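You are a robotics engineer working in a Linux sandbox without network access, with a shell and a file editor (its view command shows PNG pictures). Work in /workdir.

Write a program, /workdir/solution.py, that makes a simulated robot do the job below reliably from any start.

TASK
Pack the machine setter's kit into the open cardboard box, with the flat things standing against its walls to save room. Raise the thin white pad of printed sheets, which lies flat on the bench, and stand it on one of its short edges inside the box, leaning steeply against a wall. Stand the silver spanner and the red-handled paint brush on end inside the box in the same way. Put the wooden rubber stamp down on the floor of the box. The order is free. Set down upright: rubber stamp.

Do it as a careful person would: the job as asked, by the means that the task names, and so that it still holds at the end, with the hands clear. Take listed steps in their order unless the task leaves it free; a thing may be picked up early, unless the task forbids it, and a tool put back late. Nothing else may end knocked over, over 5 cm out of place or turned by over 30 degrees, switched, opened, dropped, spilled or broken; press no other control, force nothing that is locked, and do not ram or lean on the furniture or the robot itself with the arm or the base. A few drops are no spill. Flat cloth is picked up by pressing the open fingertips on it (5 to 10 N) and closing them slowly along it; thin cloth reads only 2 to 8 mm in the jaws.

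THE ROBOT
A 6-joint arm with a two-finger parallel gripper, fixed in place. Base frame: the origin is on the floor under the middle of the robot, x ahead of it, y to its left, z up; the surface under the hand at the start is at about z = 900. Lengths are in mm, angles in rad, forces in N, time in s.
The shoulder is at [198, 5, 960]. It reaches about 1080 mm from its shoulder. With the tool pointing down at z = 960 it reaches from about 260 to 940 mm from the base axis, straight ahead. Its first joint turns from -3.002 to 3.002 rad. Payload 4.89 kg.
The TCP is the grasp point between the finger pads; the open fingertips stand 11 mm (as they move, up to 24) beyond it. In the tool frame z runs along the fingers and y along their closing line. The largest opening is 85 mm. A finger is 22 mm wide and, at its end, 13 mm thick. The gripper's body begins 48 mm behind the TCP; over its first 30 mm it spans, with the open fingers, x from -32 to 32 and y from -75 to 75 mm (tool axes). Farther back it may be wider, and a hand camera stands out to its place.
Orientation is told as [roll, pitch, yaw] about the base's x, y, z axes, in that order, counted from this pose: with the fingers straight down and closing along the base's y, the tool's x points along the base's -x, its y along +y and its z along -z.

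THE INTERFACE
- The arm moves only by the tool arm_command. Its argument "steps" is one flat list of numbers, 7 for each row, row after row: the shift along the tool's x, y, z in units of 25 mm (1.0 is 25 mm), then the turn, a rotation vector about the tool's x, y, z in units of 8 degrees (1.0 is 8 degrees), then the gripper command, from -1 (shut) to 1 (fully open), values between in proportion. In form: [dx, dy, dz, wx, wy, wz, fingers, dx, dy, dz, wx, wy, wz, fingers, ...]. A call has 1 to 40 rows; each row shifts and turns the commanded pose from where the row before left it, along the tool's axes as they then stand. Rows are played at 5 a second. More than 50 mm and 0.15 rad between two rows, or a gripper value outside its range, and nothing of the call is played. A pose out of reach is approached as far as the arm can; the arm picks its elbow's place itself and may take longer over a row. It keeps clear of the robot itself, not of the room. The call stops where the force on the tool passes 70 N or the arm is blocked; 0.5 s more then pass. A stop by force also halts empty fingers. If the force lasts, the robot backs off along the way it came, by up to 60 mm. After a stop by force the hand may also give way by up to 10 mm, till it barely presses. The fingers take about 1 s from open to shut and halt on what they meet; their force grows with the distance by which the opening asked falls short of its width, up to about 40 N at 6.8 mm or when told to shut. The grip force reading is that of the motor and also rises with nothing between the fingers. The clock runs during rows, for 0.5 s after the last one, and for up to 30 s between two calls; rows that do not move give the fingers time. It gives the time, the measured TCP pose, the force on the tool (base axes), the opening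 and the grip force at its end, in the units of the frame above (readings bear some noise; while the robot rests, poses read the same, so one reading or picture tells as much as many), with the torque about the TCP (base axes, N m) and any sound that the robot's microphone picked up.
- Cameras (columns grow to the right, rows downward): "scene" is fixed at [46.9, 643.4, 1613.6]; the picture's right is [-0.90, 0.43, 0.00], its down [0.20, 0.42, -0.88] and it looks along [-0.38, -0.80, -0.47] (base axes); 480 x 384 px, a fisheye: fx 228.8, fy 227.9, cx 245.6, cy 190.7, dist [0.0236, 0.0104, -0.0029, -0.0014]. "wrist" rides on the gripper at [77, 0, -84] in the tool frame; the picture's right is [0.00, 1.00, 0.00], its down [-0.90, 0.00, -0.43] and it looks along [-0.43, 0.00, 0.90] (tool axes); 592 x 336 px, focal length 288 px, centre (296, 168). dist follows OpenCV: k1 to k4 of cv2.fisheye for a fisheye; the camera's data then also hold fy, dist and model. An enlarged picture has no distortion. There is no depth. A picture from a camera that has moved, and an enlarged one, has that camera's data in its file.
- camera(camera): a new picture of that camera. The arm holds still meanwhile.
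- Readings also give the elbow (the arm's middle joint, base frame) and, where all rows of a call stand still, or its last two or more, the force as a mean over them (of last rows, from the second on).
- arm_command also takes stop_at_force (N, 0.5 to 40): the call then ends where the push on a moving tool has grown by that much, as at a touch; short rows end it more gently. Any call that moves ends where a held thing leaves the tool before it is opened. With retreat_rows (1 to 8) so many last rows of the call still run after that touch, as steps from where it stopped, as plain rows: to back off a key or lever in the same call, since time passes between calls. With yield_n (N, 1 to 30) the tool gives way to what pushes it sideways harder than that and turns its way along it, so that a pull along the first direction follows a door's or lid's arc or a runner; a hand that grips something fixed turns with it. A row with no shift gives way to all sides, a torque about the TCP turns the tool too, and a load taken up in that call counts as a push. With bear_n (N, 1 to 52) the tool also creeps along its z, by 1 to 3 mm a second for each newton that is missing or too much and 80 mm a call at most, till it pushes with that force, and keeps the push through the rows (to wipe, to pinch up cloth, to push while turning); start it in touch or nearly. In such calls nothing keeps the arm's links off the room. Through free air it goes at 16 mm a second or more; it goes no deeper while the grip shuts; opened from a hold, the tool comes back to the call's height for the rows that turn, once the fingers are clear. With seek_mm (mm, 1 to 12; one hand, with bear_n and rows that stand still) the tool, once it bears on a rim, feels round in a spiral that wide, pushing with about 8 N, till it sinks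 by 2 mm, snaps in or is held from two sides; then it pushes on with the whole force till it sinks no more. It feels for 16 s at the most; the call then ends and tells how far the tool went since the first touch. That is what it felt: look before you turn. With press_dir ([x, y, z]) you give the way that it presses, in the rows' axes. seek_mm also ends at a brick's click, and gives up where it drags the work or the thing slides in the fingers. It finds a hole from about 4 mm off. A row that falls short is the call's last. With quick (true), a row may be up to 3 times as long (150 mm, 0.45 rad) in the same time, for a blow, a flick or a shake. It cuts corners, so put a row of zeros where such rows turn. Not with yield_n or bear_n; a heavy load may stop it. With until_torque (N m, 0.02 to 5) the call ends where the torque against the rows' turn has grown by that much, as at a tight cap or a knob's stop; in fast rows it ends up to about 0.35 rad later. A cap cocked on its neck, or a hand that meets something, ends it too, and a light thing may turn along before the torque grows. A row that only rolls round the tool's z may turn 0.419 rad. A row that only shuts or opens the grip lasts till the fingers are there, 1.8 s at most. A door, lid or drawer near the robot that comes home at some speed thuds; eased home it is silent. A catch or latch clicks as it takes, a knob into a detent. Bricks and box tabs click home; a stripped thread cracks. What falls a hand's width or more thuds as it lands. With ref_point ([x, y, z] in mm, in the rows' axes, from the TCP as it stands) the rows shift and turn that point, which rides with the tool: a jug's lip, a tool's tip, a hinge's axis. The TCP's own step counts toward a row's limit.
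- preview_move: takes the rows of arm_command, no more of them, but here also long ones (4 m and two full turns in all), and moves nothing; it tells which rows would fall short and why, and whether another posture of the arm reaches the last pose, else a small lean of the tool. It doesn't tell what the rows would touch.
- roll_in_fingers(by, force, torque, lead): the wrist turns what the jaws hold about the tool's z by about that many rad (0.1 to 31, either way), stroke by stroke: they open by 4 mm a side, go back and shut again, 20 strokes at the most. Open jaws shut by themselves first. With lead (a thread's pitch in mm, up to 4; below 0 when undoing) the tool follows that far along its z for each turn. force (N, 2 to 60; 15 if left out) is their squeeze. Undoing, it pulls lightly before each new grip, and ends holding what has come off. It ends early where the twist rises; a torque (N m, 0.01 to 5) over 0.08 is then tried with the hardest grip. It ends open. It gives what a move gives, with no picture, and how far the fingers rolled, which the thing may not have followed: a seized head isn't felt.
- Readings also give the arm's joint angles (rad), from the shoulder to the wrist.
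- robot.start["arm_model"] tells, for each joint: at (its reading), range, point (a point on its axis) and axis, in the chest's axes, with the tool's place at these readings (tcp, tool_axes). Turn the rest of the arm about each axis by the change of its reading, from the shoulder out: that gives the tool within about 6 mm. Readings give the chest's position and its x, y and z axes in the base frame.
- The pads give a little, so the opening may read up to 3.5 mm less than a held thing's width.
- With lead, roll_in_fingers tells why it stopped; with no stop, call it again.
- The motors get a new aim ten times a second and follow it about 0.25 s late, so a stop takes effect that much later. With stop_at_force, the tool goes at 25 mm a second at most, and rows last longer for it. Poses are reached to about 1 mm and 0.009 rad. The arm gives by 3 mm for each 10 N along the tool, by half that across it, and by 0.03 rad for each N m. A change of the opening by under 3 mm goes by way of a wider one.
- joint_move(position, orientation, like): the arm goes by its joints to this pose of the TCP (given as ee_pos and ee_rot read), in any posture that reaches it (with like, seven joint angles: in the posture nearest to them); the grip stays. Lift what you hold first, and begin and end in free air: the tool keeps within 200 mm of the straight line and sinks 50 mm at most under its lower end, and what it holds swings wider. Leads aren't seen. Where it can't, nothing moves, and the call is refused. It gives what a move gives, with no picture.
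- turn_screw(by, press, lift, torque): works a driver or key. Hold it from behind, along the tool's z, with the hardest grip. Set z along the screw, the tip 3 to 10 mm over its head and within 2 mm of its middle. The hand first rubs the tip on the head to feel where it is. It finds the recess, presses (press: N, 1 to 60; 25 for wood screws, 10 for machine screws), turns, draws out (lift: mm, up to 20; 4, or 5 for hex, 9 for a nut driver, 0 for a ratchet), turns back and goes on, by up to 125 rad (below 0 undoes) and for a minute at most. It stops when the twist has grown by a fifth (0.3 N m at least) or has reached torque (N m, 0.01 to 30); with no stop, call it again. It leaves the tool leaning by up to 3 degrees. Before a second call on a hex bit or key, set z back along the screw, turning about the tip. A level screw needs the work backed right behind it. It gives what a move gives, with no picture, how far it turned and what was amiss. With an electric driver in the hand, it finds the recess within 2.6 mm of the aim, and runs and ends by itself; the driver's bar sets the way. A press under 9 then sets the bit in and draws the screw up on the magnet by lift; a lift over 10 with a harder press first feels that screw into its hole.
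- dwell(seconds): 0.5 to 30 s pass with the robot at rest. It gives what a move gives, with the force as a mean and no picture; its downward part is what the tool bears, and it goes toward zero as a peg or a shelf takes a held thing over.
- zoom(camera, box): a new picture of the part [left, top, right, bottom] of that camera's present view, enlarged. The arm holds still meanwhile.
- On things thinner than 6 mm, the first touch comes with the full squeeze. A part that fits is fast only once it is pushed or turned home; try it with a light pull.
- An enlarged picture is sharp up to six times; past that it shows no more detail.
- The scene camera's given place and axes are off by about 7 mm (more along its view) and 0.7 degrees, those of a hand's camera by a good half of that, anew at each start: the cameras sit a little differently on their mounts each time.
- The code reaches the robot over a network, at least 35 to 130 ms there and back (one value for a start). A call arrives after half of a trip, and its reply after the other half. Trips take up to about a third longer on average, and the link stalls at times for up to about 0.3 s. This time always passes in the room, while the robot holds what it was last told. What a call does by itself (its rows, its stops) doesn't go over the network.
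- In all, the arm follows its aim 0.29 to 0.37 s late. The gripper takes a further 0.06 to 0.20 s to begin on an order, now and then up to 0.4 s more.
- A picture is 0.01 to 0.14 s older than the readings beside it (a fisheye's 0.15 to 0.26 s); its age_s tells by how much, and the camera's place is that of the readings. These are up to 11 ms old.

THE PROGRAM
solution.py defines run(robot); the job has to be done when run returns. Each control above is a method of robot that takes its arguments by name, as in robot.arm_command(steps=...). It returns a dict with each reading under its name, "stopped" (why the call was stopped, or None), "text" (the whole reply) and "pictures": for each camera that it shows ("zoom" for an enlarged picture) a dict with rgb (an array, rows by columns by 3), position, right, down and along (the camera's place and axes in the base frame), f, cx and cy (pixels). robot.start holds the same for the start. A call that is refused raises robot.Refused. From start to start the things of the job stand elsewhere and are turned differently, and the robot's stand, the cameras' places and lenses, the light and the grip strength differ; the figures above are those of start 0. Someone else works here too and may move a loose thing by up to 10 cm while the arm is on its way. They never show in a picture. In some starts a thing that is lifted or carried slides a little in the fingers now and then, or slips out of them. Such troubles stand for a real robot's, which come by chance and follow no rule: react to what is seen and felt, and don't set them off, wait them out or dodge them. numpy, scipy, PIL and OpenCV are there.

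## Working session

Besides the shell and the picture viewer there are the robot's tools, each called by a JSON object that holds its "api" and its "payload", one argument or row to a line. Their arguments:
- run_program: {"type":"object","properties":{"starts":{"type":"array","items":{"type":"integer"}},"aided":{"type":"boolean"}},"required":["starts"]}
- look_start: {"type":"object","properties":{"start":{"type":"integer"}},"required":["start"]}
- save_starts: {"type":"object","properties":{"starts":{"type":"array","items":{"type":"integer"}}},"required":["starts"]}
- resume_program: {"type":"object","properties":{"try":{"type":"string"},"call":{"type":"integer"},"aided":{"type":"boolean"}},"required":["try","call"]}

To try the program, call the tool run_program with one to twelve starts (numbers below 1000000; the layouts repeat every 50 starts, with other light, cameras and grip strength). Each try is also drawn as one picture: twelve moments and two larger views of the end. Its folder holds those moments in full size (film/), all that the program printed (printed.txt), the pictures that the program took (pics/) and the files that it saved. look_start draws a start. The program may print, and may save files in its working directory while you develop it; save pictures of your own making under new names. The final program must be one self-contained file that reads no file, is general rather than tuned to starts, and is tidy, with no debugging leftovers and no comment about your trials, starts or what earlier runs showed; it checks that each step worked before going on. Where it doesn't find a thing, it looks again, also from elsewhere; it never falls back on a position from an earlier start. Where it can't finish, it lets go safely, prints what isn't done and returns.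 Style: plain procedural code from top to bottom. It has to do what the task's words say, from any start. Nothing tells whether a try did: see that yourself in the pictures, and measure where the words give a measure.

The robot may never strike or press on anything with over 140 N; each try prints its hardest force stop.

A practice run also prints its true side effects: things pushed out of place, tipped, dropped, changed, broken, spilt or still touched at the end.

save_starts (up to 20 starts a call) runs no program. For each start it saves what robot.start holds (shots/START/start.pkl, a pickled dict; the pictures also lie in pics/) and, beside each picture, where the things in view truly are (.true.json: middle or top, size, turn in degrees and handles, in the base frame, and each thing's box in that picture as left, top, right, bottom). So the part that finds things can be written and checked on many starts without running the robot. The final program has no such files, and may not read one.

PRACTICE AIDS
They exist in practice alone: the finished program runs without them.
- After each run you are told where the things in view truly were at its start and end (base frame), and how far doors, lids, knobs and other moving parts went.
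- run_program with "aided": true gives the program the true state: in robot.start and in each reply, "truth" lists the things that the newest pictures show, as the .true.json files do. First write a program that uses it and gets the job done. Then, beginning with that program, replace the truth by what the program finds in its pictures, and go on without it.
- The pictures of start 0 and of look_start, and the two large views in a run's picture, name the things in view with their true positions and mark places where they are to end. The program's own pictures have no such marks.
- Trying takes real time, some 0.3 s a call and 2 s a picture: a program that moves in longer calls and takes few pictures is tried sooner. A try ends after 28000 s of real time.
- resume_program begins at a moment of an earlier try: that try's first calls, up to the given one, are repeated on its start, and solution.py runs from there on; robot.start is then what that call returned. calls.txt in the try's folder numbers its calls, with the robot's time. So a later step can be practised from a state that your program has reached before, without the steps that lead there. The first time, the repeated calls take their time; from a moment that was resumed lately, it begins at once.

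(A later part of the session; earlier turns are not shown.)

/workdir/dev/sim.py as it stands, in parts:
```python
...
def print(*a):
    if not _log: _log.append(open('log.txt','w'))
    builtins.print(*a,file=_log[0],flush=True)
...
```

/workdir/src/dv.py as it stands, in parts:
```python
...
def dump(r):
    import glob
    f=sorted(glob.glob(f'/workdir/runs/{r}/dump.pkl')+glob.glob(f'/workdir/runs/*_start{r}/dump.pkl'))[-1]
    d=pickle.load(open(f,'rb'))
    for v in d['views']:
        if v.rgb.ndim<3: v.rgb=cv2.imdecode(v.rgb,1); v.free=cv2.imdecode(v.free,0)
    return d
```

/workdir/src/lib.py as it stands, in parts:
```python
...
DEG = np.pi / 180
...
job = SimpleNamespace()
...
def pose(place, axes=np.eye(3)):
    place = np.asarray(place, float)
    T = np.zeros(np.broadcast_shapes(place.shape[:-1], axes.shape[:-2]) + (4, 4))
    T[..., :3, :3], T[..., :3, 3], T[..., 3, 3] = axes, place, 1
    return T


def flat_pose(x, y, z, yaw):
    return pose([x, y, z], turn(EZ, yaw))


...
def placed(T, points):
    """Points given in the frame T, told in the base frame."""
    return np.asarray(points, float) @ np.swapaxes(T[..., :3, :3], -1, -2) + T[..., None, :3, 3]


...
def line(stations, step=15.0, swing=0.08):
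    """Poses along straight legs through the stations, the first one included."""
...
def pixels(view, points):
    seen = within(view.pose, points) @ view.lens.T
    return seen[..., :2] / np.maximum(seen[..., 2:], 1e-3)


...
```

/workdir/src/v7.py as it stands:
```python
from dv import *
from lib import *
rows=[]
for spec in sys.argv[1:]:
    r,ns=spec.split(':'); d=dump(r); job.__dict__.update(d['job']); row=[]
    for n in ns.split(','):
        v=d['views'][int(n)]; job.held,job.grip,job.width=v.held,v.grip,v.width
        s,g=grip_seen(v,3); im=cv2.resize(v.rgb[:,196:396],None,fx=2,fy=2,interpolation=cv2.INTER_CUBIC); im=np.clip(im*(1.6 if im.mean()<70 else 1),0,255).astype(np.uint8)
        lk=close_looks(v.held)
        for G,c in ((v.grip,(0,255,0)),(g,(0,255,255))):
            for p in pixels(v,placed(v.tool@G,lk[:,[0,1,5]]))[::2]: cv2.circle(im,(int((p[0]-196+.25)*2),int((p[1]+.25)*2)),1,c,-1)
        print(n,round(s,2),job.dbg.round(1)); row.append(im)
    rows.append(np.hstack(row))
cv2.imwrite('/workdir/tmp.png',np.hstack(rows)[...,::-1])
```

{"api": "run_program", "payload": {
  "starts": [119,121,124,125,126,129,130,131],
  "aided": true
}}

```text
start 119: the program ran to its end; ended at 625 s after 294 calls; force stops 0; side effects: none; picture: runs/023_start119/film.png
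truly, at the start (base frame, mm): pad of moulding recipe sheets middle [533.0, -180.0, 903.0], turned 174.0 degrees; open cardboard box middle [381.0, -468.0, 1000.0], turned -59.0 degrees; spanner middle [984.0, 153.0, 904.0], turned -97.0 degrees; paint brush middle [741.0, -11.0, 908.0], turned -20.0 degrees
truly, at the end (base frame, mm): pad of moulding recipe sheets middle [330.0, -365.0, 978.0], turned 121.0 degrees; open cardboard box middle [381.0, -463.0, 1000.0], turned -59.0 degrees; spanner middle [464.0, -408.0, 1041.0], turned -24.0 degrees; paint brush middle [336.0, -519.0, 1013.0], turned 33.0 degrees; rubber stamp middle [372.0, -439.0, 945.0], turned -56.0 degrees; cup lid middle [250.0, -682.0, 1004.0], turned -130.0 degrees; plastic cup middle [180.0, -745.0, 953.0], turned -110.0 degrees; feed handwheel middle [366.0, -854.0, 1000.0], turned to -0.0 degrees (shut 0.0, open 360.0)
truly, parts that move: tester ram slides from 0 (shut) to 58 (open) mm: 0 at the start, 0 to 0 on the way, 0 at the end; kitchen scale tare button slides from 0 (shut) to 2 (open) mm: -0 at the start, -0 to -0 on the way, -0 at the end; blue air valve turns from 0 (shut) to 90 (open) degrees: 0 at the start, 0 to 0 on the way, 0 at the end; green test key slides from 0 (shut) to 3 (open) mm: -0 at the start, -0 to -0 on the way, -0 at the end; green belt on key slides from 0 (shut) to 3 (open) mm: -0 at the start, -0 to -0 on the way, -0 at the end; feed handwheel turns from 0 (shut) to 360 (open) degrees: -0 at the start, -0 to -0 on the way, -0 at the end; red belt off key slides from 0 (shut) to 3 (open) mm: -0 at the start, -0 to -0 on the way, -0 at the end; red emergency stop button slides from 0 (shut) to 6 (open) mm: 0 at the start, 0 to 0 on the way, 0 at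 the end
 361.8 setback spanner the spanner was not found call150
 401.1 setback spanner the spanner was not found call177
 438.6 setback spanner the spanner was not found call204
 582.1 setback spanner the spanner was not found call266
 619.8 setback spanner the spanner was not found call293
3 packed

start 121: the program ran to its end; ended at 592 s after 301 calls; force stops 0; side effects: none; picture: runs/023_start121/film.png
truly, at the start (base frame, mm): pad of moulding recipe sheets middle [582.0, -139.0, 903.0], turned 118.0 degrees; open cardboard box middle [451.0, -568.0, 1000.0], turned -42.0 degrees; spanner middle [874.0, -15.0, 904.0], turned -144.0 degrees; paint brush middle [751.0, -97.0, 908.0], turned -45.0 degrees; rubber stamp middle [105.0, -856.0, 939.0], turned -129.0 degrees; carton top [451.0, -564.0, 906.0], turned -42.0 degrees
truly, at the end (base frame, mm): pad of moulding recipe sheets middle [490.0, -493.0, 978.0], turned 47.0 degrees; open cardboard box middle [451.0, -566.0, 1000.0], turned -43.0 degrees; paint brush middle [524.0, -626.0, 1012.0], turned 138.0 degrees; rubber stamp middle [452.0, -563.0, 945.0], turned -39.0 degrees; cup lid middle [295.0, -780.0, 1004.0], turned -130.0 degrees; plastic cup middle [224.0, -844.0, 953.0], turned -110.0 degrees; plastic cup middle [295.0, -780.0, 953.0], turned -130.0 degrees
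truly, parts that move: tester ram slides from 0 (shut) to 58 (open) mm: 0 at the start, 0 to 0 on the way, 0 at the end; kitchen scale tare button slides from 0 (shut) to 2 (open) mm: -0 at the start, -0 to -0 on the way, -0 at the end; green test key slides from 0 (shut) to 3 (open) mm: -0 at the start, -0 to -0 on the way, -0 at the end; feed handwheel turns from 0 (shut) to 360 (open) degrees: -0 at the start, -0 to -0 on the way, -0 at the end; red belt off key slides from 0 (shut) to 3 (open) mm: -0 at the start, -0 to -0 on the way, -0 at the end; green belt on key slides from 0 (shut) to 3 (open) mm: -0 at the start, -0 to -0 on the way, -0 at the end; yellow reset key slides from 0 (shut) to 3 (open) mm: -0 at the start, -0 to -0 on the way, -0 at the end; red main switch turns from -90 (shut) to 0 (open) degrees: 0 at the start, 0 to 0 on the way, 0 at the end
 319.2 setback spanner the spanner was not found call142
 362.3 setback spanner the spanner was not found call173
 401.2 setback spanner the spanner was not found call202
 546.2 setback spanner the spanner was not found call269
 587.6 setback spanner the spanner was not found call300
3 packed

start 124: the program ran to its end; ended at 365 s after 143 calls; force stops 0; side effects: none; picture: runs/023_start124/film.png
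truly, at the start (base frame, mm): pad of moulding recipe sheets middle [501.0, -34.0, 903.0], turned 51.0 degrees; open cardboard box middle [340.0, -411.0, 1000.0], turned -138.0 degrees; spanner middle [886.0, 176.0, 904.0], turned 23.0 degrees; paint brush middle [841.0, -49.0, 908.0], turned 54.0 degrees; rubber stamp middle [146.0, -543.0, 939.0], turned -129.0 degrees; carton top [343.0, -412.0, 906.0], turned -138.0 degrees; plastic cup middle [617.0, -351.0, 953.0], turned -150.0 degrees
truly, at the end (base frame, mm): pad of moulding recipe sheets middle [396.0, -469.0, 978.0], turned -48.0 degrees; open cardboard box middle [343.0, -410.0, 1000.0], turned -138.0 degrees; spanner middle [269.0, -480.0, 990.0], turned 44.0 degrees; paint brush middle [422.0, -348.0, 1013.0], turned -137.0 degrees; rubber stamp middle [345.0, -413.0, 945.0], turned -137.0 degrees; carton top [346.0, -411.0, 906.0], turned -138.0 degrees; cup lid middle [264.0, -670.0, 1004.0], turned -130.0 degrees; yellow reset key middle [564.0, -585.0, 952.0], slid to -0.0 (shut 0.0, open 3.0); green belt on key middle [504.0, -645.0, 952.0], slid to -0.0 (shut 0.0, open 3.0); blue find part key middle [599.0, -549.0, 952.0], slid to -0.0 (shut 0.0, open 3.0)
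truly, parts that move: tester ram slides from 0 (shut) to 58 (open) mm: 0 at the start, 0 to 0 on the way, 0 at the end; kitchen scale tare button slides from 0 (shut) to 2 (open) mm: -0 at the start, -0 to -0 on the way, -0 at the end; green test key slides from 0 (shut) to 3 (open) mm: -0 at the start, -0 to -0 on the way, -0 at the end; blue air valve turns from 0 (shut) to 90 (open) degrees: 0 at the start, 0 to 0 on the way, 0 at the end; feed handwheel turns from 0 (shut) to 360 (open) degrees: -0 at the start, -0 to -0 on the way, -0 at the end; red belt off key slides from 0 (shut) to 3 (open) mm: -0 at the start, -0 to -0 on the way, -0 at the end; green belt on key slides from 0 (shut) to 3 (open) mm: -0 at the start, -0 to -0 on the way, -0 at the end; yellow reset key slides from 0 (shut) to 3 (open) mm: -0 at the start, -0 to -0 on the way, -0 at the end
4 packed

start 125: the program ran to its end; ended at 434 s after 168 calls; force stops 0; side effects: none; picture: runs/023_start125/film.png
truly, at the start (base frame, mm): pad of moulding recipe sheets middle [451.0, 379.0, 903.0], turned 129.0 degrees; open cardboard box middle [570.0, -68.0, 1000.0], turned 83.0 degrees; spanner middle [504.0, 813.0, 904.0], turned -98.0 degrees; paint brush middle [640.0, 486.0, 908.0], turned 114.0 degrees; rubber stamp middle [860.0, -499.0, 939.0], turned -65.0 degrees
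truly, at the end (base frame, mm): pad of moulding recipe sheets middle [592.0, 38.0, 978.0], turned 84.0 degrees; open cardboard box middle [570.0, -66.0, 1000.0], turned 84.0 degrees; spanner middle [553.0, -165.0, 989.0], turned 85.0 degrees; paint brush middle [502.0, -30.0, 1013.0], turned -10.0 degrees; rubber stamp middle [566.0, -85.0, 945.0], turned -143.0 degrees; carton top [567.0, -67.0, 906.0], turned 84.0 degrees; cup lid middle [657.0, -305.0, 1004.0], turned -85.0 degrees
truly, parts that move: tester ram slides from 0 (shut) to 58 (open) mm: 0 at the start, 0 to 0 on the way, 0 at the end; kitchen scale tare button slides from 0 (shut) to 2 (open) mm: -0 at the start, -0 to -0 on the way, -0 at the end; green test key slides from 0 (shut) to 3 (open) mm: -0 at the start, -0 to -0 on the way, -0 at the end; feed handwheel turns from 0 (shut) to 360 (open) degrees: -0 at the start, -0 to -0 on the way, -0 at the end; red emergency stop button slides from 0 (shut) to 6 (open) mm: 0 at the start, 0 to 0 on the way, 0 at the end; red main switch turns from -90 (shut) to 0 (open) degrees: 0 at the start, 0 to 0 on the way, 0 at the end; yellow reset key slides from 0 (shut) to 3 (open) mm: -0 at the start, -0 to -0 on the way, -0 at the end; green belt on key slides from 0 (shut) to 3 (open) mm: -0 at the start, -0 to -0 on the way, -0 at the end
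4 packed

start 126: the program ran to its end; ended at 580 s after 312 calls; force stops 0; side effects: none; picture: runs/023_start126/film.png
truly, at the start (base frame, mm): pad of moulding recipe sheets middle [578.0, -169.0, 903.0], turned -12.0 degrees; open cardboard box middle [332.0, -481.0, 1000.0], turned -48.0 degrees; spanner middle [1001.0, 166.0, 904.0], turned 83.0 degrees; paint brush middle [836.0, 20.0, 908.0], turned -152.0 degrees; rubber stamp middle [180.0, -928.0, 939.0], turned -34.0 degrees; carton top [333.0, -477.0, 906.0], turned -48.0 degrees
truly, at the end (base frame, mm): open cardboard box middle [332.0, -481.0, 1000.0], turned -48.0 degrees; spanner middle [405.0, -556.0, 991.0], turned 134.0 degrees; rubber stamp middle [180.0, -928.0, 939.0], turned -34.0 degrees; cup lid middle [291.0, -783.0, 1004.0], turned -130.0 degrees; plastic cup middle [221.0, -847.0, 953.0], turned -110.0 degrees
truly, parts that move: tester ram slides from 0 (shut) to 58 (open) mm: 0 at the start, 0 to 0 on the way, 0 at the end; kitchen scale tare button slides from 0 (shut) to 2 (open) mm: -0 at the start, -0 to -0 on the way, -0 at the end; green test key slides from 0 (shut) to 3 (open) mm: -0 at the start, -0 to -0 on the way, -0 at the end; white back key slides from 0 (shut) to 3 (open) mm: -0 at the start, -0 to -0 on the way, -0 at the end; black forward key slides from 0 (shut) to 3 (open) mm: -0 at the start, -0 to -0 on the way, -0 at the end; green belt on key slides from 0 (shut) to 3 (open) mm: -0 at the start, -0 to -0 on the way, -0 at the end; yellow reset key slides from 0 (shut) to 3 (open) mm: -0 at the start, -0 to -0 on the way, -0 at the end; feed handwheel turns from 0 (shut) to 360 (open) degrees: -0 at the start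, -0 to -0 on the way, -0 at the end
 104.4 setback stamp the stamp was not found call58
 141.4 setback stamp the stamp was not found call85
 180.3 setback stamp the stamp was not found call114
 218.1 setback stamp the stamp was not found call143
 540.7 setback stamp the stamp was not found call284
 576.4 setback stamp the stamp was not found call311
3 packed

start 129: the program ran to its end; ended at 947 s after 540 calls; force stops 0; side effects: stamp tipped; picture: runs/023_start129/film.png
truly, at the start (base frame, mm): pad of moulding recipe sheets middle [501.0, 204.0, 903.0], turned 67.0 degrees; open cardboard box middle [660.0, -76.0, 1000.0], turned 13.0 degrees; spanner middle [486.0, 698.0, 904.0], turned -61.0 degrees; paint brush middle [655.0, 478.0, 908.0], turned -134.0 degrees; rubber stamp middle [538.0, -655.0, 939.0], turned -161.0 degrees; carton top [657.0, -74.0, 906.0], turned 13.0 degrees
truly, at the end (base frame, mm): pad of moulding recipe sheets middle [633.0, -85.0, 927.0], turned 91.0 degrees; open cardboard box middle [658.0, -66.0, 1000.0], turned 13.0 degrees; paint brush middle [766.0, -46.0, 1015.0], turned -171.0 degrees; rubber stamp middle [655.0, 1.0, 921.0], turned 1.0 degrees
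truly, parts that move: tester ram slides from 0 (shut) to 58 (open) mm: 0 at the start, 0 to 0 on the way, 0 at the end; kitchen scale tare button slides from 0 (shut) to 2 (open) mm: -0 at the start, -0 to -0 on the way, -0 at the end; green test key slides from 0 (shut) to 3 (open) mm: -0 at the start, -0 to -0 on the way, -0 at the end; black forward key slides from 0 (shut) to 3 (open) mm: -0 at the start, -0 to -0 on the way, -0 at the end; feed handwheel turns from 0 (shut) to 360 (open) degrees: -0 at the start, -0 to -0 on the way, -0 at the end; red emergency stop button slides from 0 (shut) to 6 (open) mm: 0 at the start, 0 to 0 on the way, 0 at the end; red belt off key slides from 0 (shut) to 3 (open) mm: -0 at the start, -0 to -0 on the way, -0 at the end; top drawer slides from 0 (shut) to 360 (open) mm: 0 at the start, 0 to 0 on the way, 0 at the end
 106.0 setback stamp the stamp slipped out of the fingers call45
 148.0 setback stamp the stamp was not found call81
 193.8 setback stamp the stamp was not found call116
 239.1 setback stamp the stamp was not found call151
 304.3 setback brush the brush slipped out of the fingers call178
 344.9 setback brush the brush slipped out of the fingers call196
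 397.6 setback brush the brush was not found call233
 444.2 setback brush the brush was not found call268
 513.2 setback spanner the spanner slipped out of the fingers call297
 803.2 setback stamp the stamp was not found call434
 849.6 setback brush the brush was not found call469
 895.2 setback stamp the stamp was not found call504
 941.5 setback brush the brush was not found call539
2 packed

start 130: the program ran to its end; ended at 814 s after 395 calls; force stops 0; side effects: none; picture: runs/023_start130/film.png
truly, at the start (base frame, mm): pad of moulding recipe sheets middle [507.0, 162.0, 903.0], turned -156.0 degrees; open cardboard box middle [543.0, -53.0, 1000.0], turned 0.0 degrees; spanner middle [516.0, 722.0, 904.0], turned 10.0 degrees; paint brush middle [501.0, 377.0, 908.0], turned -86.0 degrees; rubber stamp middle [439.0, -594.0, 939.0], turned 0.0 degrees; carton top [541.0, -50.0, 906.0], turned 0.0 degrees
truly, at the end (base frame, mm): open cardboard box middle [521.0, -38.0, 1000.0], turned -1.0 degrees; paint brush middle [615.0, -14.0, 1012.0], turned -151.0 degrees; rubber stamp middle [515.0, -24.0, 945.0], turned -6.0 degrees
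truly, parts that move: tester ram slides from 0 (shut) to 58 (open) mm: 0 at the start, 0 to 0 on the way, 0 at the end; kitchen scale tare button slides from 0 (shut) to 2 (open) mm: -0 at the start, -0 to -0 on the way, -0 at the end; green test key slides from 0 (shut) to 3 (open) mm: -0 at the start, -0 to -0 on the way, -0 at the end; feed handwheel turns from 0 (shut) to 360 (open) degrees: -0 at the start, -0 to -0 on the way, -0 at the end; red emergency stop button slides from 0 (shut) to 6 (open) mm: 0 at the start, 0 to 0 on the way, 0 at the end; top drawer slides from 0 (shut) to 360 (open) mm: 0 at the start, 0 to 0 on the way, 0 at the end; middle drawer slides from 0 (shut) to 360 (open) mm: 0 at the start, 0 to 0 on the way, 0 at the end; blue air valve turns from 0 (shut) to 90 (open) degrees: 0 at the start, 0 to 0 on the way, 0 at the end
 290.9 setback spanner the spanner did not come to stand on the floor of the box call123
 396.9 setback spanner the spanner did not come to stand on the floor of the box call170
 659.5 setback brush the brush was not found call289
 709.4 setback spanner the spanner was not found call324
 759.0 setback brush the brush was not found call359
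 808.8 setback spanner the spanner was not found call394
2 packed

start 131: the program ran to its end; ended at 345 s after 137 calls; force stops 0; side effects: none; picture: runs/023_start131/film.png
truly, at the start (base frame, mm): pad of moulding recipe sheets middle [566.0, -163.0, 903.0], turned 103.0 degrees; open cardboard box middle [303.0, -456.0, 1000.0], turned -40.0 degrees; spanner middle [818.0, -29.0, 904.0], turned 72.0 degrees; paint brush middle [692.0, 101.0, 908.0], turned -120.0 degrees; rubber stamp middle [149.0, -599.0, 939.0], turned -145.0 degrees; carton top [303.0, -452.0, 906.0], turned -40.0 degrees; cup lid middle [277.0, -727.0, 1004.0], turned -130.0 degrees; plastic cup middle [277.0, -727.0, 953.0], turned -130.0 degrees; plastic cup middle [207.0, -791.0, 953.0], turned -110.0 degrees
truly, at the end (base frame, mm): pad of moulding recipe sheets middle [252.0, -516.0, 978.0], turned -130.0 degrees; open cardboard box middle [300.0, -458.0, 1000.0], turned -40.0 degrees; spanner middle [218.0, -387.0, 991.0], turned -38.0 degrees; paint brush middle [380.0, -518.0, 1014.0], turned 138.0 degrees; rubber stamp middle [300.0, -457.0, 945.0], turned 139.0 degrees; carton top [300.0, -454.0, 906.0], turned -40.0 degrees
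truly, parts that move: tester ram slides from 0 (shut) to 58 (open) mm: 0 at the start, 0 to 0 on the way, 0 at the end; kitchen scale tare button slides from 0 (shut) to 2 (open) mm: -0 at the start, -0 to -0 on the way, -0 at the end; green test key slides from 0 (shut) to 3 (open) mm: -0 at the start, -0 to -0 on the way, -0 at the end; yellow reset key slides from 0 (shut) to 3 (open) mm: -0 at the start, -0 to -0 on the way, -0 at the end; feed handwheel turns from 0 (shut) to 360 (open) degrees: -0 at the start, -0 to -0 on the way, -0 at the end; red belt off key slides from 0 (shut) to 3 (open) mm: -0 at the start, -0 to -0 on the way, -0 at the end; green belt on key slides from 0 (shut) to 3 (open) mm: -0 at the start, -0 to -0 on the way, -0 at the end; red emergency stop button slides from 0 (shut) to 6 (open) mm: 0 at the start, 0 to 0 on the way, 0 at the end
4 packed
```

```bash
cd /workdir/src && python st.py 023 | grep -v "spot " | cut -c1-200
```

```text
023_start119 625.0 st:ta br:ta sp:sl sp:sl sp:ta pa:sl pa:pi  pad: 106 906 1050 spanner: 89 954 1129 brush: 75 904 1122 stamp: 0 906 984
     166.1 grip 0.67 [-3.1  0.4 -1.4  0. ] 9.31 pic20 w=30.7 inhand [47.8 -0.2 67.9] model [47.5 -0.4 67. ] tilt 76 model 76
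     261.6 grip 0.67 [ 7.1 -0.  23.2 -1.3] 36.64 pic29 w=15.0 inhand [18.6  1.5 51.7] model [23.2 -0.5 56.1] tilt 1 model 0
     283.5 call105 SLIP spanner [18.   1.3 51.8] -> [15.6  1.  54.1] w 15.0 tilt 72 since 25.2 z 1087.0
     288.8 call106 SLIP spanner [15.6  1.  54.1] -> [13.5  0.6 55.6] w 15.0 tilt 77 since 30.5 z 1063.7
     288.8 floor False -12.59
     295.8 grip 0.48 [11.8 -0.2 16.2 -1.2] 42.91 pic32 w=15.0 inhand [13.7  0.9 55.4] model [32.6  1.3 78.3] tilt 77 model 76
     311.0 floor True 11.22
     311.0 grip 0.38 [ -0.1  -0.2 -16.3  -0.9] 16.43 pic35 w=15.0 inhand [13.6  1.2 56.3] model [ 31.7   1.6 109.8] tilt 65 model 76
     318.4 inbox spanner 0.19 [457.6 -415.4 987.2 y-149.2] err [-6.3 -7.2] -128.2 tilt 89 pic36
     361.8 setback spanner the spanner was not found call150
     401.1 setback spanner the spanner was not found call177
     438.6 setback spanner the spanner was not found call204
     582.1 setback spanner the spanner was not found call266
     619.8 setback spanner the spanner was not found call293
023_start121 592.1 st:ta br:ta sp:sh sp:ta pa:sl pa:pi  pad: 107 906 1050 spanner: 74 905 1075 brush: 73 904 1120 stamp: 0 906 984
     156.6 grip 0.71 [ 2.3 -0.   7.  -0.2] 11.66 pic20 w=30.8 inhand [49.2  0.2 67.8] model [46.6  0.3 65.1] tilt 76 model 76
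     175.3 grip 0.65 [-5.5 -0.2 -0.1 -0.3] 15.99 pic23 w=30.8 inhand [49.3  0.3 67.9] model [46.   0.2 68.2] tilt 74 model 76
     256.6 grip 0.43 [ 3.6 -0.4  2.6  1.2] 10.51 pic29 w=13.0 inhand [20.9 -0.1 55.2] model [22.5  0.8 55.1] tilt 77 model 76
     284.4 inbox spanner 0.29 [398.4 -615.5 991.7 y48.3] err [0.  0.8] -3.7 tilt 74 pic33
     319.2 setback spanner the spanner was not found call142
     362.3 setback spanner the spanner was not found call173
     401.2 setback spanner the spanner was not found call202
     546.2 setback spanner the spanner was not found call269
     587.6 setback spanner the spanner was not found call300
023_start124 365.0 st:ta br:sh br:ta sp:ta pa:sl pa:pi  pad: 107 906 1049 spanner: 75 905 1075 brush: 74 904 1121 stamp: 0 906 984
     87.5 rim [100.   28.9]
     131.7 shut 0.00 49.00
     158.3 call64 SLIP brush [41.   0.5 71.5] -> [20.8  0.2 84.4] w 31.0 tilt 24 since 3.2 z 995.8
     158.3 grip 0.61 [24.5 -0.3 -1.3 -0. ] 70.22 pic20 w=31.0 inhand [20.8  0.2 84.4] model [46.6 -0.4 64.8] tilt 24 model 0
     168.7 call66 SLIP brush [20.8  0.2 84.4] -> [16.6  0.1 86.5] w 30.4 tilt 95 since 13.6 z 1305.6
     171.4 grip 0.63 [ 4.8 -0.4 -4.2 -1.1] 15.13 pic21 w=30.4 inhand [16.9  0.7 86.3] model [23.6  0.3 79.8] tilt 79 model 76
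     186.6 grip 0.62 [-1.4 -0.7 -8.2 -0.4] 10.80 pic24 w=30.4 inhand [15.7  0.4 85.9] model [19.2  1.6 83.5] tilt 74 model 76
     230.2 grip 0.52 [11.6 -0.1 -1.8 -0. ] 28.97 pic28 w=12.9 inhand [22.3 -0.8 55.4] model [23.5 -1.6 56.3] tilt 77 model 76
     237.2 grip 0.49 [-8.9  0.1  0.9 -0. ] 22.25 pic30 w=12.9 inhand [21.7 -1.2 56. ] model [15.7  0.  59.9] tilt 65 model 76
023_start125 433.6 st:ta br:sh br:ta sp:sh sp:ta pa:sl pa:pi  pad: 106 906 1050 spanner: 71 905 1073 brush: 75 904 1122 stamp: 0 906 984
     194.9 call77 SLIP brush [39.9 -3.8 70.6] -> [37.9 -4.2 73.5] w 30.2 tilt 9 since 3.2 z 995.4
     194.9 grip 0.65 [8.9 2.5 0.  0.2] 26.68 pic23 w=30.2 inhand [38.2 -3.3 72.4] model [46.3  0.3 64.5] tilt 9 model 0
     219.6 grip 0.59 [-3.5  3.4 -1.7  1.2] 10.73 pic27 w=30.2 inhand [37.5 -3.8 72.5] model [37.2 -6.2 71.7] tilt 74 model 76
     252.2 grip 0.64 [ 4.8 -1.7  0.1 -0.7] 10.19 pic30 w=13.5 inhand [-12.4   1.3  20.7] model [-11.3  -0.4  20.2] tilt 1 model 0
     304.2 grip 0.53 [ 7.  -1.4 -0.9 -0.9] 17.76 pic33 w=13.1 inhand [21.5  0.3 55.7] model [23.3  0.8 55.8] tilt 77 model 76
     322.0 grip 0.50 [-6.5 -0.6  2.9 -0.7] 16.78 pic36 w=13.1 inhand [20.7  0.5 56.7] model [16.9  1.8 55.7] tilt 71 model 76
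023_start126 580.1 br:sh br:ta sp:sl sp:ta pa:sl pa:pi  pad: 72 906 1049 spanner: 77 905 1077 brush: 75 904 1122 stamp: 0 900 978
     104.4 setback stamp the stamp was not found call58
     141.4 setback stamp the stamp was not found call85
     180.3 setback stamp the stamp was not found call114
     218.1 setback stamp the stamp was not found call143
     293.8 call172 SLIP brush [45.8  1.2 65.4] -> [32.9  1.  64.8] w 28.8 tilt 79 since 16.3 z 1321.4
     294.7 grip 0.64 [  3.1  -0.8 -15.   -0.8] 21.06 pic73 w=28.8 inhand [32.8  0.2 64.5] model [46.5 -1.1 68.8] tilt 78 model 76
     380.4 call209 SLIP spanner [23.4 -0.8 55.5] -> [19.6 -1.1 59. ] w 12.7 tilt 82 since 12.3 z 1278.0
     380.4 grip 0.59 [ 2.9  0.6 -8.9 -0.1] 14.42 pic82 w=12.7 inhand [19.6 -1.1 59. ] model [23.9  0.9 55. ] tilt 82 model 76
     394.2 floor True 9.74
     540.7 setback stamp the stamp was not found call284
     576.4 setback stamp the stamp was not found call311
023_start129 947.0 st:ta br:sh br:ta br:ta sp:sh sp:ta sp:ta pa:sl pa:pi  pad: 14 906 948 spanner: 75 905 1076 brush: 82 905 1126 stamp: 89 905 938
     106.0 call45 STOP the held thing left the tool rows 40 p [655.8, -74.6, 1134.8] w 0.0 held stamp since 19.6
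     106.0 call45 SLIP stamp [ 1.7 -0.6 19.7] -> [ 13.1 -62.6 213. ] w 0.0 tilt 89 since 19.6 z 1134.8
     106.0 setback stamp the stamp slipped out of the fingers call45
     107.7 call46 SLIP stamp [ 13.1 -62.6 213. ] -> [ 13.  -61.3 272. ] w 0.0 tilt 89 since 21.3 z 1193.8
     148.0 setback stamp the stamp was not found call81
     193.8 setback stamp the stamp was not found call116
     239.1 setback stamp the stamp was not found call151
     304.3 call178 STOP the held thing left the tool rows 5 p [625.6, 496.9, 962.1] w 0.2 held brush since 3.4
     304.3 call178 SLIP brush [41.3  0.6 65. ] -> [20.4 -2.5 80.5] w 0.2 tilt 0 since 3.4 z 962.1
     304.3 setback brush the brush slipped out of the fingers call178
     306.0 call179 SLIP brush [20.4 -2.5 80.5] -> [-14.   -2.8 131.6] w 0.2 tilt 0 since 5.1 z 1023.9
     327.1 grip 0.68 [-2.9  0.1 -4.9 -0.6] 10.96 pic75 w=30.0 inhand [49.4  0.1 56.1] model [51.3 -0.7 57.1] tilt 0 model 0
     344.9 call196 STOP the held thing left the tool rows 26 p [746.9, -53.5, 1169.1] w 0.1 held brush since 20.9
     344.9 call196 SLIP brush [49.8  0.9 55.8] -> [ 94.2  -7.1 123.4] w 0.1 tilt 82 since 20.9 z 1169.1
     344.9 setback brush the brush slipped out of the fingers call196
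     346.6 call197 SLIP brush [ 94.2  -7.1 123.4] -> [136.5  -8.  166.5] w 0.1 tilt 82 since 22.6 z 1229.5
     397.6 setback brush the brush was not found call233
     444.2 setback brush the brush was not found call268
     475.4 call279 SLIP spanner [ 2.4 -1.2 20.7] -> [ 5.1 -0.9 23.5] w 13.5 tilt 1 since 3.1 z 996.5
     475.4 grip 0.59 [2.6 1.  4.4 0.8] 9.22 pic113 w=13.5 inhand [ 5.1 -0.9 23.5] model [-1.4  0.1 20.4] tilt 1 model 0
     508.8 call295 SLIP spanner [25.2  0.  58.6] -> [22.7 -0.7 59.2] w 12.6 tilt 4 since 3.2 z 994.3
     513.2 call297 STOP the held thing left the tool rows 40 p [611.8, 421.9, 1072.0] w 0.0 held spanner since 7.6
     513.2 call297 SLIP spanner [22.7 -0.7 59.2] -> [-114.4 -125.6   75. ] w 0.0 tilt 1 since 7.6 z 1072.0
     513.2 setback spanner the spanner slipped out of the fingers call297
     514.9 call298 SLIP spanner [-114.4 -125.6   75. ] -> [-145.1 -148.8  119. ] w 0.0 tilt 1 since 9.3 z 1130.4
     702.4 floor True 30.10
     718.3 floor True 30.10
     733.9 floor True 29.80
     755.8 inbox pad 0.32 [628.8 0.9 980.4 y-80.0] err [86.   2.7] -171.0 tilt 14 pic145
     803.2 setback stamp the stamp was not found call434
     849.6 setback brush the brush was not found call469
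     895.2 setback stamp the stamp was not found call504
     941.5 setback brush the brush was not found call539
023_start130 814.3 st:ta br:ta br:ta sp:ta sp:ta sp:ta pa:sl pa:pi  pad: 107 906 1049 spanner: 1 904 915 brush: 72 904 1119 stamp: 0 906 984
     141.5 shut 0.00 28.68
     191.4 grip 0.63 [ 3.6 -1.2  0.5 -0.5] 11.33 pic27 w=30.8 inhand [47.6  0.5 67.5] model [50.8  0.1 65.2] tilt 79 model 76
     243.8 grip 0.51 [ 8.7  0.1 -0.9  0.9] 21.13 pic31 w=13.0 inhand [19.7 -0.8 53.4] model [20.9  0.7 53.2] tilt 77 model 76
     251.2 grip 0.47 [-7.1  1.1  3.2  0.3] 18.53 pic33 w=13.0 inhand [19.9 -1.2 53.2] model [15.8 -0.9 56. ] tilt 68 model 76
     256.0 grip 0.51 [ 6.9  0.6 -3.4  0.1] 18.02 pic34 w=13.0 inhand [19.7 -1.1 52.6] model [21.7 -1.1 55.5] tilt 75 model 76
     263.4 grip 0.48 [-6.7  1.2  3.5 -0. ] 17.68 pic36 w=13.0 inhand [19.7 -0.7 53.5] model [15.9 -0.5 55.7] tilt 69 model 76
     268.2 grip 0.52 [ 6.9  0.7 -3.5  0.1] 17.86 pic37 w=13.0 inhand [19.1 -0.5 52.9] model [21.8 -0.9 55.6] tilt 75 model 76
     275.6 grip 0.47 [-6.6  1.3  3.3  0.1] 17.28 pic39 w=13.0 inhand [18.9 -0.8 52.7] model [15.9 -0.5 55.8] tilt 69 model 76
     280.3 grip 0.51 [ 6.8  0.  -3.6  0.6] 18.03 pic40 w=13.0 inhand [18.8 -0.1 52.8] model [21.6 -1.1 55.5] tilt 75 model 76
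     287.7 grip 0.48 [-7.2  1.4  3.5 -0. ] 18.83 pic42 w=13.0 inhand [19.2 -0.3 53. ] model [15.7 -0.7 55.5] tilt 68 model 76
     290.9 setback spanner the spanner did not come to stand on the floor of the box call123
     350.0 grip 0.54 [ 8.2  0.4 -0.2  0.9] 20.45 pic45 w=12.7 inhand [23.6 -1.1 57.2] model [24.3 -0.5 56.5] tilt 77 model 76
     357.3 grip 0.51 [-8.1  1.3 -0.3  0.3] 20.35 pic47 w=12.7 inhand [22.9 -1.3 57.6] model [19.4 -1.2 60.2] tilt 69 model 76
     362.2 grip 0.54 [8.  0.5 0.4 0.9] 19.98 pic48 w=12.7 inhand [23.2 -1.2 57.7] model [24.  -1.3 56.1] tilt 77 model 76
     369.6 grip 0.50 [-8.   1.4 -0.1  0.1] 20.07 pic50 w=12.7 inhand [23.1 -1.1 57. ] model [19.6 -1.3 60.2] tilt 69 model 76
     374.4 grip 0.53 [ 7.9  1.1 -0.6  0.3] 19.78 pic51 w=12.7 inhand [22.9 -0.7 57.1] model [24.3 -1.2 56.3] tilt 77 model 76
     381.7 grip 0.51 [-7.7  1.4  0.4  0.2] 19.28 pic53 w=12.7 inhand [23.5 -1.2 57. ] model [19.3 -1.1 59.5] tilt 69 model 76
     386.5 grip 0.54 [8.  0.4 0.1 1. ] 19.96 pic54 w=12.7 inhand [22.9 -1.  57.5] model [24.1 -1.2 56.1] tilt 77 model 76
     393.8 grip 0.50 [-7.8  1.4 -0.   0.3] 19.59 pic56 w=12.7 inhand [23.2 -1.  57.1] model [19.5 -1.3 59.9] tilt 69 model 76
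     396.9 setback spanner the spanner did not come to stand on the floor of the box call170
     457.0 grip 0.51 [ 8.2  0.6 -1.5  0.9] 20.46 pic59 w=12.8 inhand [22.4 -0.9 55.7] model [23.9 -0.4 55.7] tilt 77 model 76
     464.4 grip 0.49 [-6.9  1.8  3.8  0. ] 18.74 pic61 w=12.8 inhand [23.2 -1.  56.1] model [18.3 -1.3 58.2] tilt 69 model 76
     469.2 grip 0.53 [ 6.6  0.9 -3.4  0.2] 17.61 pic62 w=12.8 inhand [22.6 -1.3 56.1] model [24.8 -1.4 57.9] tilt 76 model 76
     476.5 grip 0.48 [-7.9  1.4  0.2  0.5] 19.75 pic64 w=12.8 inhand [23.1 -1.1 56. ] model [18.8 -0.9 58.3] tilt 69 model 76
     565.0 rim [0.1 0. ]
     615.5 inbox brush 0.09 [610.9 -21.6 1016.9 y-177.9] err [7.3 4.7] -26.9 tilt 72 pic76
     615.5 inbox spanner -0.15 [396.5 -57.9 990.8 y17.6] err [ 33.5 -35.1] 91.6 tilt 1 pic76
     659.5 setback brush the brush was not found call289
     709.4 setback spanner the spanner was not found call324
     759.0 setback brush the brush was not found call359
     808.8 setback spanner the spanner was not found call394
023_start131 345.1 st:ta br:ta sp:ta pa:sl pa:pi  pad: 106 906 1050 spanner: 77 906 1077 brush: 76 905 1123 stamp: 0 906 984
     131.3 call52 SLIP brush [42.9  1.3 70.2] -> [38.5  1.5 73.6] w 30.9 tilt 8 since 3.1 z 994.9
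     131.3 grip 0.58 [11.2 -0.2  5.  -0. ] 33.52 pic17 w=30.9 inhand [38.5  1.5 73.6] model [46.3 -0.2 64.7] tilt 8 model 0
     141.1 call54 SLIP brush [38.5  1.5 73.6] -> [35.2  1.6 76.2] w 30.9 tilt 76 since 12.9 z 1326.9
     196.7 grip 0.47 [ 8.4 -0.   1.5 -0.8] 21.34 pic24 w=12.9 inhand [24.1 -0.5 57.8] model [24.3 -0.7 56.6] tilt 77 model 76
     203.9 grip 0.50 [-7.2  0.6  0.5 -0.7] 18.43 pic26 w=12.9 inhand [24.3 -0.6 58. ] model [20.3  0.8 61.8] tilt 68 model 76
     208.5 grip 0.45 [  0.1  -0.3 -18.8  -0.3] 20.25 pic27 w=12.9 inhand [23.8 -0.3 57.9] model [25.1  0.3 58.6] tilt 76 model 76
     215.6 grip 0.40 [-0.4  0.1 18.6 -0. ] 19.57 pic29 w=12.9 inhand [23.7 -0.4 57.7] model [12.5  0.4 44.6] tilt 75 model 76
```

```bash
cd /workdir && grep -h " tip " runs/023_start124/log.txt runs/023_start119/log.txt; sed -n '/move spanner/,/setback/p' runs/023_start119/log.txt | head -30 | cut -c1-200; echo;  sed -n '/move spanner/,/setback/p' runs/023_start121/log.txt | head -30| cut -c1-200; echo; head -14 runs/023_start126/log.txt | cut -c1-200
```

```text
 347.9 tip [-38.7   0.9 144.7] 0.02 -0.10
 349.4 tip [-31.6   0.9 148.3] -0.30 0.70
 350.9 tip [-24.3   0.8 151.5] -0.29 -0.50
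 352.4 tip [-17.2   0.6 154.5] -0.33 -0.90
 353.9 tip [ -8.5   0.5 157. ] 0.39 -0.20
 355.4 tip [  0.7   0.7 158.6] 0.33 0.30
 356.9 tip [8.500e+00 1.000e-01 1.596e+02] -1.06 0.40
 359.3 tip [8.400e+00 1.000e-01 1.847e+02] 0.60 0.60
 526.1 tip [-3.860e+01  1.000e-01  1.436e+02] -0.39 -0.60
 527.7 tip [-31.4  -0.3 147.8] -0.23 -0.20
 529.2 tip [-23.9  -0.5 151.5] -0.31 -0.90
 530.8 tip [-16.   -1.2 153.9] -0.15 0.20
 532.3 tip [-8.200e+00  1.000e-01  1.563e+02] -0.34 -0.10
 533.9 tip [  0.8   0.6 157.2] -0.16 -0.20
 535.4 tip [  7.9   0.4 159.8] -1.60 0.50
 537.7 tip [ 10.5   0.5 184. ] 0.24 0.30
 179.6 move spanner slide call66
 188.7 OTHER plastic cup [1209.   49.  996.] tilt 0 nearest 733.22 pic22
 188.7 spot spanner 0.66 [981.1 157.3 904.5 y-102.8] err [-3.9 -3.4] -5.8 tilt 1 pic22
 195.6 touch 0.69
 205.4 MOVED spanner [984. 153. 904.] -97.00 -> [959. 123. 904.] -66.00 tilt 1 pic23
 205.4 spot spanner 0.73 [960.8 128.7 904.5 y-65.3] err [-4.5  4. ] 0.7 tilt 1 pic23
 210.3 spot spanner 0.58 [957.2 125.7 904.5 y116.5] err [-3.3 -0.6] -177.5 tilt 1 pic24
 210.3 move spanner slide call78
 216.7 spot spanner 0.51 [959.6 123.0 904.5 y113.9] err [0.2 0.6] 179.9 tilt 1 pic25
 222.2 spot spanner 0.60 [956.9 126.2 904.5 y116.0] err [-3.8 -0.6] -178.0 tilt 1 pic26
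 232.0 touch 0.83
 238.4 call87 STOP stopped in row 1: the held thing left the tool; the commanded pose is now the measured one [] rows 1 p [971.8, 149.6, 926.7] w 72.3 held None since 104.7
 241.9 MOVED spanner [959. 123. 904.] -66.00 -> [971. 140. 904.] -100.00 tilt 1 pic27
 241.9 spot spanner 0.69 [968.9 150.6 904.5 y73.8] err [-10.1  -3.9] 173.8 tilt 1 pic27
 241.9 move spanner take call90
 246.8 spot spanner 0.73 [971.5 146.1 904.5 y80.1] err [-6.1 -0.6] -179.9 tilt 1 pic28
 253.8 touch -0.01
 258.3 shut 15.00 12.60
 258.3 held spanner
 261.6 grip 0.67 [ 7.1 -0.  23.2 -1.3] 36.64 pic29 w=15.0 inhand [18.6  1.5 51.7] model [23.2 -0.5 56.1] tilt 1 model 0
 271.3 over pic30 w=15.0 inhand [18.6  1.  51.9] model [32.6  1.3 78.3] tilt 68 model 76 call102
 271.3 grip 0.48 [ 0.8 -0.3 -2.8 -0.9] 4.37 pic30 w=15.0 inhand [18.6  1.  51.9] model [32.6  1.3 78.3] tilt 68 model 76
 276.8 rim [93.3 92.8 93.2]
 276.8 grip 0.39 [ 1.2 -0.7 -1.5 -0. ] 4.62 pic31 w=15.0 inhand [18.   1.3 51.8] model [32.6  1.3 78.3] tilt 68 model 76
 283.5 call105 SLIP spanner [18.   1.3 51.8] -> [15.6  1.  54.1] w 15.0 tilt 72 since 25.2 z 1087.0
 288.8 call106 SLIP spanner [15.6  1.  54.1] -> [13.5  0.6 55.6] w 15.0 tilt 77 since 30.5 z 1063.7
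 288.8 floor False -12.59
 295.8 over pic32 w=15.0 inhand [13.7  0.9 55.4] model [32.6  1.3 78.3] tilt 77 model 76 call109
 295.8 grip 0.48 [11.8 -0.2 16.2 -1.2] 42.91 pic32 w=15.0 inhand [13.7  0.9 55.4] model [32.6  1.3 78.3] tilt 77 model 76
 298.2 over pic33 w=15.0 inhand [13.6  0.7 55.6] model [27.3  1.5 99.9] tilt 65 model 76 call111

 185.7 move spanner shift call73
 193.6 spot spanner 0.80 [874.0 -12.1 904.5 y-144.3] err [-1.7 -2.4] -0.3 tilt 1 pic25
 200.5 touch -0.04
 204.2 shut 13.70 12.60
 204.2 held spanner
 207.4 grip 0.59 [-1.2  0.7  1.9 -0.6] 4.96 pic26 w=13.7 inhand [ 1.9 -1.2 20.4] model [-0.3 -1.2 20.5] tilt 1 model 0
 226.0 move spanner take call89
 228.9 MOVED spanner [873. -13. 974.] -144.00 -> [899.  10. 904.] -75.00 tilt 1 pic27
 228.9 spot spanner 0.70 [898.0 9.1 904.5 y-75.3] err [ 0.6 -1.2] -0.3 tilt 1 pic27
 235.8 touch 0.04
 239.5 shut 13.00 12.60
 239.5 held spanner
 242.7 grip 0.63 [-0.8  0.2 -0.7 -0. ] 2.71 pic28 w=13.0 inhand [21.9 -0.3 54.8] model [22.5  0.8 55.1] tilt 1 model 0
 256.6 over pic29 w=13.0 inhand [20.9 -0.1 55.2] model [22.5  0.8 55.1] tilt 77 model 76 call102
 256.6 grip 0.43 [ 3.6 -0.4  2.6  1.2] 10.51 pic29 w=13.0 inhand [20.9 -0.1 55.2] model [22.5  0.8 55.1] tilt 77 model 76
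 258.7 over pic30 w=13.0 inhand [21.5 -0.8 55.2] model [22.2 -1.  58.8] tilt 73 model 76 call104
 263.7 rim [83.6 93.8 76. ]
 263.7 grip 0.43 [-1.8  1.  -0.2 -0. ] 5.44 pic31 w=13.0 inhand [22.3 -0.6 55.4] model [22.2 -1.  58.8] tilt 73 model 76
 274.2 floor True -4.46
 274.2 grip 0.52 [-2.6  0.9  0.1  0.8] 6.89 pic32 w=13.0 inhand [21.3 -1.3 56. ] model [19.5 -1.  55.5] tilt 74 model 76
 284.4 spot box 0.91 [449.1 -563.1 1100.0 y138.2] err [-1.9  0.8] 0.2 tilt None pic33
 284.4 inbox stamp 0.63 [449.5 -563.9 945.0 y141.0] err [-1.9 -0. ] -1.0 tilt 0 pic33
 284.4 inbox brush 0.56 [522.2 -627.8 1013.2 y138.2] err [0.8 0.4] 0.2 tilt 73 pic33
 284.4 inbox spanner 0.29 [398.4 -615.5 991.7 y48.3] err [0.  0.8] -3.7 tilt 74 pic33
 287.9 spot spanner 0.40 [346.4 -861.9 904.5 y-133.8] err [-226.1 -109.9] 174.2 tilt 74 pic34
 319.2 spot spanner 0.52 [1028.9 -118.2 904.5 y135.3] err [ 780.1 -189.9] 83.3 tilt 74 pic47
 319.2 setback spanner the spanner was not found call142

  33.1 spot box 0.65 [340.5 -484.0 1100.0 y132.7] err [10.2  0.9] 0.7 tilt None pic13
  33.1 spot stamp 0.50 [180.0 -929.4 939.0 y-31.9] err [ 0.8 -1.2] 2.1 tilt 0 pic13
  33.1 spot spanner 0.73 [1001.1 166.7 904.5 y83.7] err [ 0.7 -0. ] 0.7 tilt 1 pic13
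  33.1 spot brush 0.92 [834.9 19.5 908.5 y-151.6] err [ 1.2 -0. ] 0.4 tilt 0 pic13
  33.1 spot pad 0.91 [578.5 -168.4 903.0 y-12.1] err [0.4 0.7] -0.1 tilt 0 pic13
  66.1 spot box 0.96 [334.9 -477.9 1100.0 y-47.8] err [1.9 0.8] 0.2 tilt None pic14
 104.4 spot stamp 0.54 [181.3 -928.3 939.0 y138.8] err [1.2 0.5] -7.2 tilt 0 pic27
 104.4 setback stamp the stamp was not found call58
 141.4 spot stamp 0.54 [181.0 -929.0 939.0 y141.6] err [ 1.4 -0.3] -4.4 tilt 0 pic40
 141.4 setback stamp the stamp was not found call85
 180.3 spot stamp 0.48 [179.7 -930.2 939.0 y143.6] err [ 1.  -1.9] -2.4 tilt 0 pic54
 180.3 setback stamp the stamp was not found call114
 218.1 spot stamp 0.50 [180.1 -929.5 939.0 y142.8] err [ 0.9 -1.2] -3.2 tilt 0 pic68
 218.1 setback stamp the stamp was not found call143
```

```bash
cd /workdir/src && python v7.py 130:30,31,33 
```

```text
30 0.63 [-0.3  0.9  0.3  0. ]
31 0.49 [-0.   1.1 -1.5  0. ]
33 0.45 [-7.1  1.1  3.3  0.3]
```

View /workdir/tmp.png

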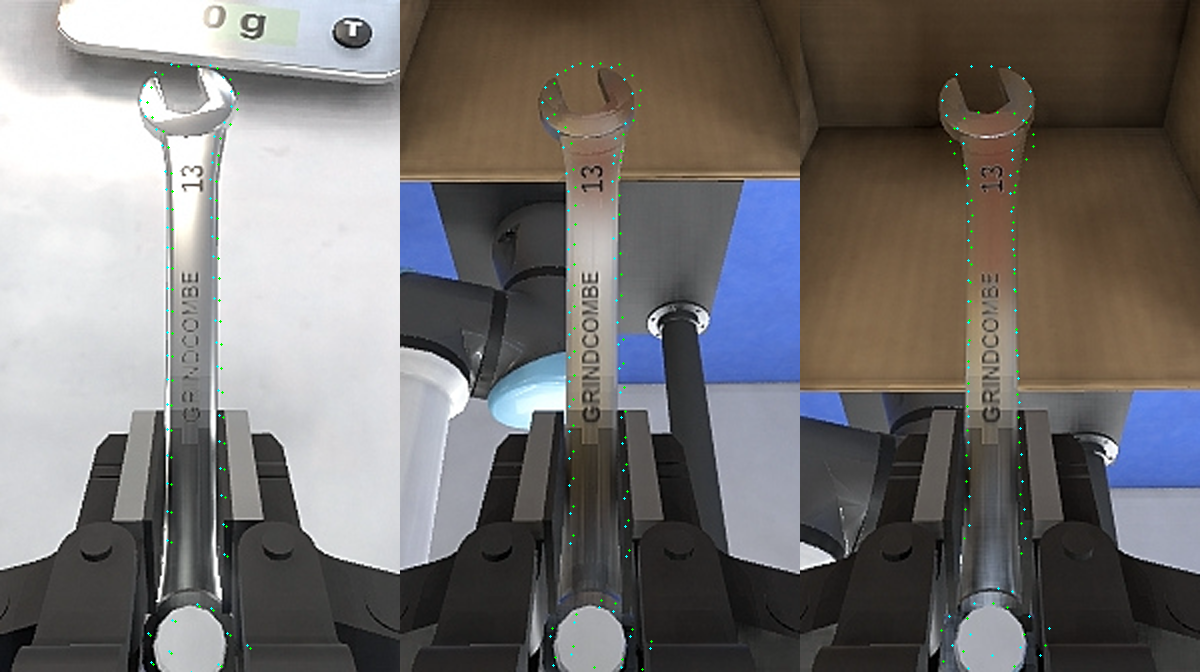

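```bash
cd /workdir/src && cat > v8.py <<'E'
from dv import *
from lib import *
rows=[]
def rect(v,T,z,S=6):
    x,y=np.meshgrid(np.arange(-100,100,1/S),np.arange(22,-22,-1/S))
    sp=pixels(v,placed(T,np.dstack([x,y,0*x+z]))).astype(np.float32)
    im=cv2.remap(v.rgb,sp,None,cv2.INTER_CUBIC); im=np.clip(im*(140/max(im.mean(),60)),0,255).astype(np.uint8)
    for gx in range(-90,91,10): cv2.line(im,((gx+100)*S,0),((gx+100)*S,8),(255,0,0)); cv2.putText(im,str(gx),((gx+100)*S-10,20),0,0.35,(255,0,0))
    for gy in range(-20,21,5): cv2.line(im,(0,(22-gy)*S),(10,(22-gy)*S),(255,0,0)); cv2.line(im,(200*S-10,(22-gy)*S),(200*S,(22-gy)*S),(255,0,0))
    return im
for spec in sys.argv[1:]:
    r,ns=spec.split(':'); d=dump(r); job.__dict__.update(d['job'])
    for n in ns.split(','):
        v=d['views'][int(n)]; t=v.tr['spanner']; print(t, v.pose[:3,3].round())
        T=flat_pose(*t['centre'],t['yaw']*DEG)
        rows.append(rect(v,T,1))
cv2.imwrite('/workdir/tmp.png',np.vstack(rows)[...,::-1])
E
python v8.py 130:29,30 121:26 119:26
```

```text
{'name': 'spanner', 'centre': [516.0, 722.0, 904.0], 'size': [174.0, 30.0, 9.0], 'yaw': 10.0, 'tilt': 1, 'foot_top_z': [898.0, 909.0], 'handles': [[517.0, 721.0, 904.0]]} [ 454.  715. 1112.]
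{'name': 'spanner', 'centre': [516.0, 723.0, 974.0], 'size': [174.0, 30.0, 9.0], 'yaw': 9.0, 'tilt': 1, 'foot_top_z': [968.0, 980.0], 'handles': [[517.0, 723.0, 974.0]]} [ 456.  712. 1114.]
{'name': 'spanner', 'centre': [873.0, -13.0, 974.0], 'size': [174.0, 30.0, 9.0], 'yaw': -144.0, 'tilt': 1, 'foot_top_z': [968.0, 979.0], 'handles': [[872.0, -12.0, 974.0]]} [ 810.  -53. 1074.]
{'name': 'spanner', 'centre': [959.0, 123.0, 904.0], 'size': [174.0, 30.0, 9.0], 'yaw': -66.0, 'tilt': 1, 'foot_top_z': [898.0, 909.0], 'handles': [[959.0, 123.0, 904.0]]} [ 927.  126. 1309.]
```

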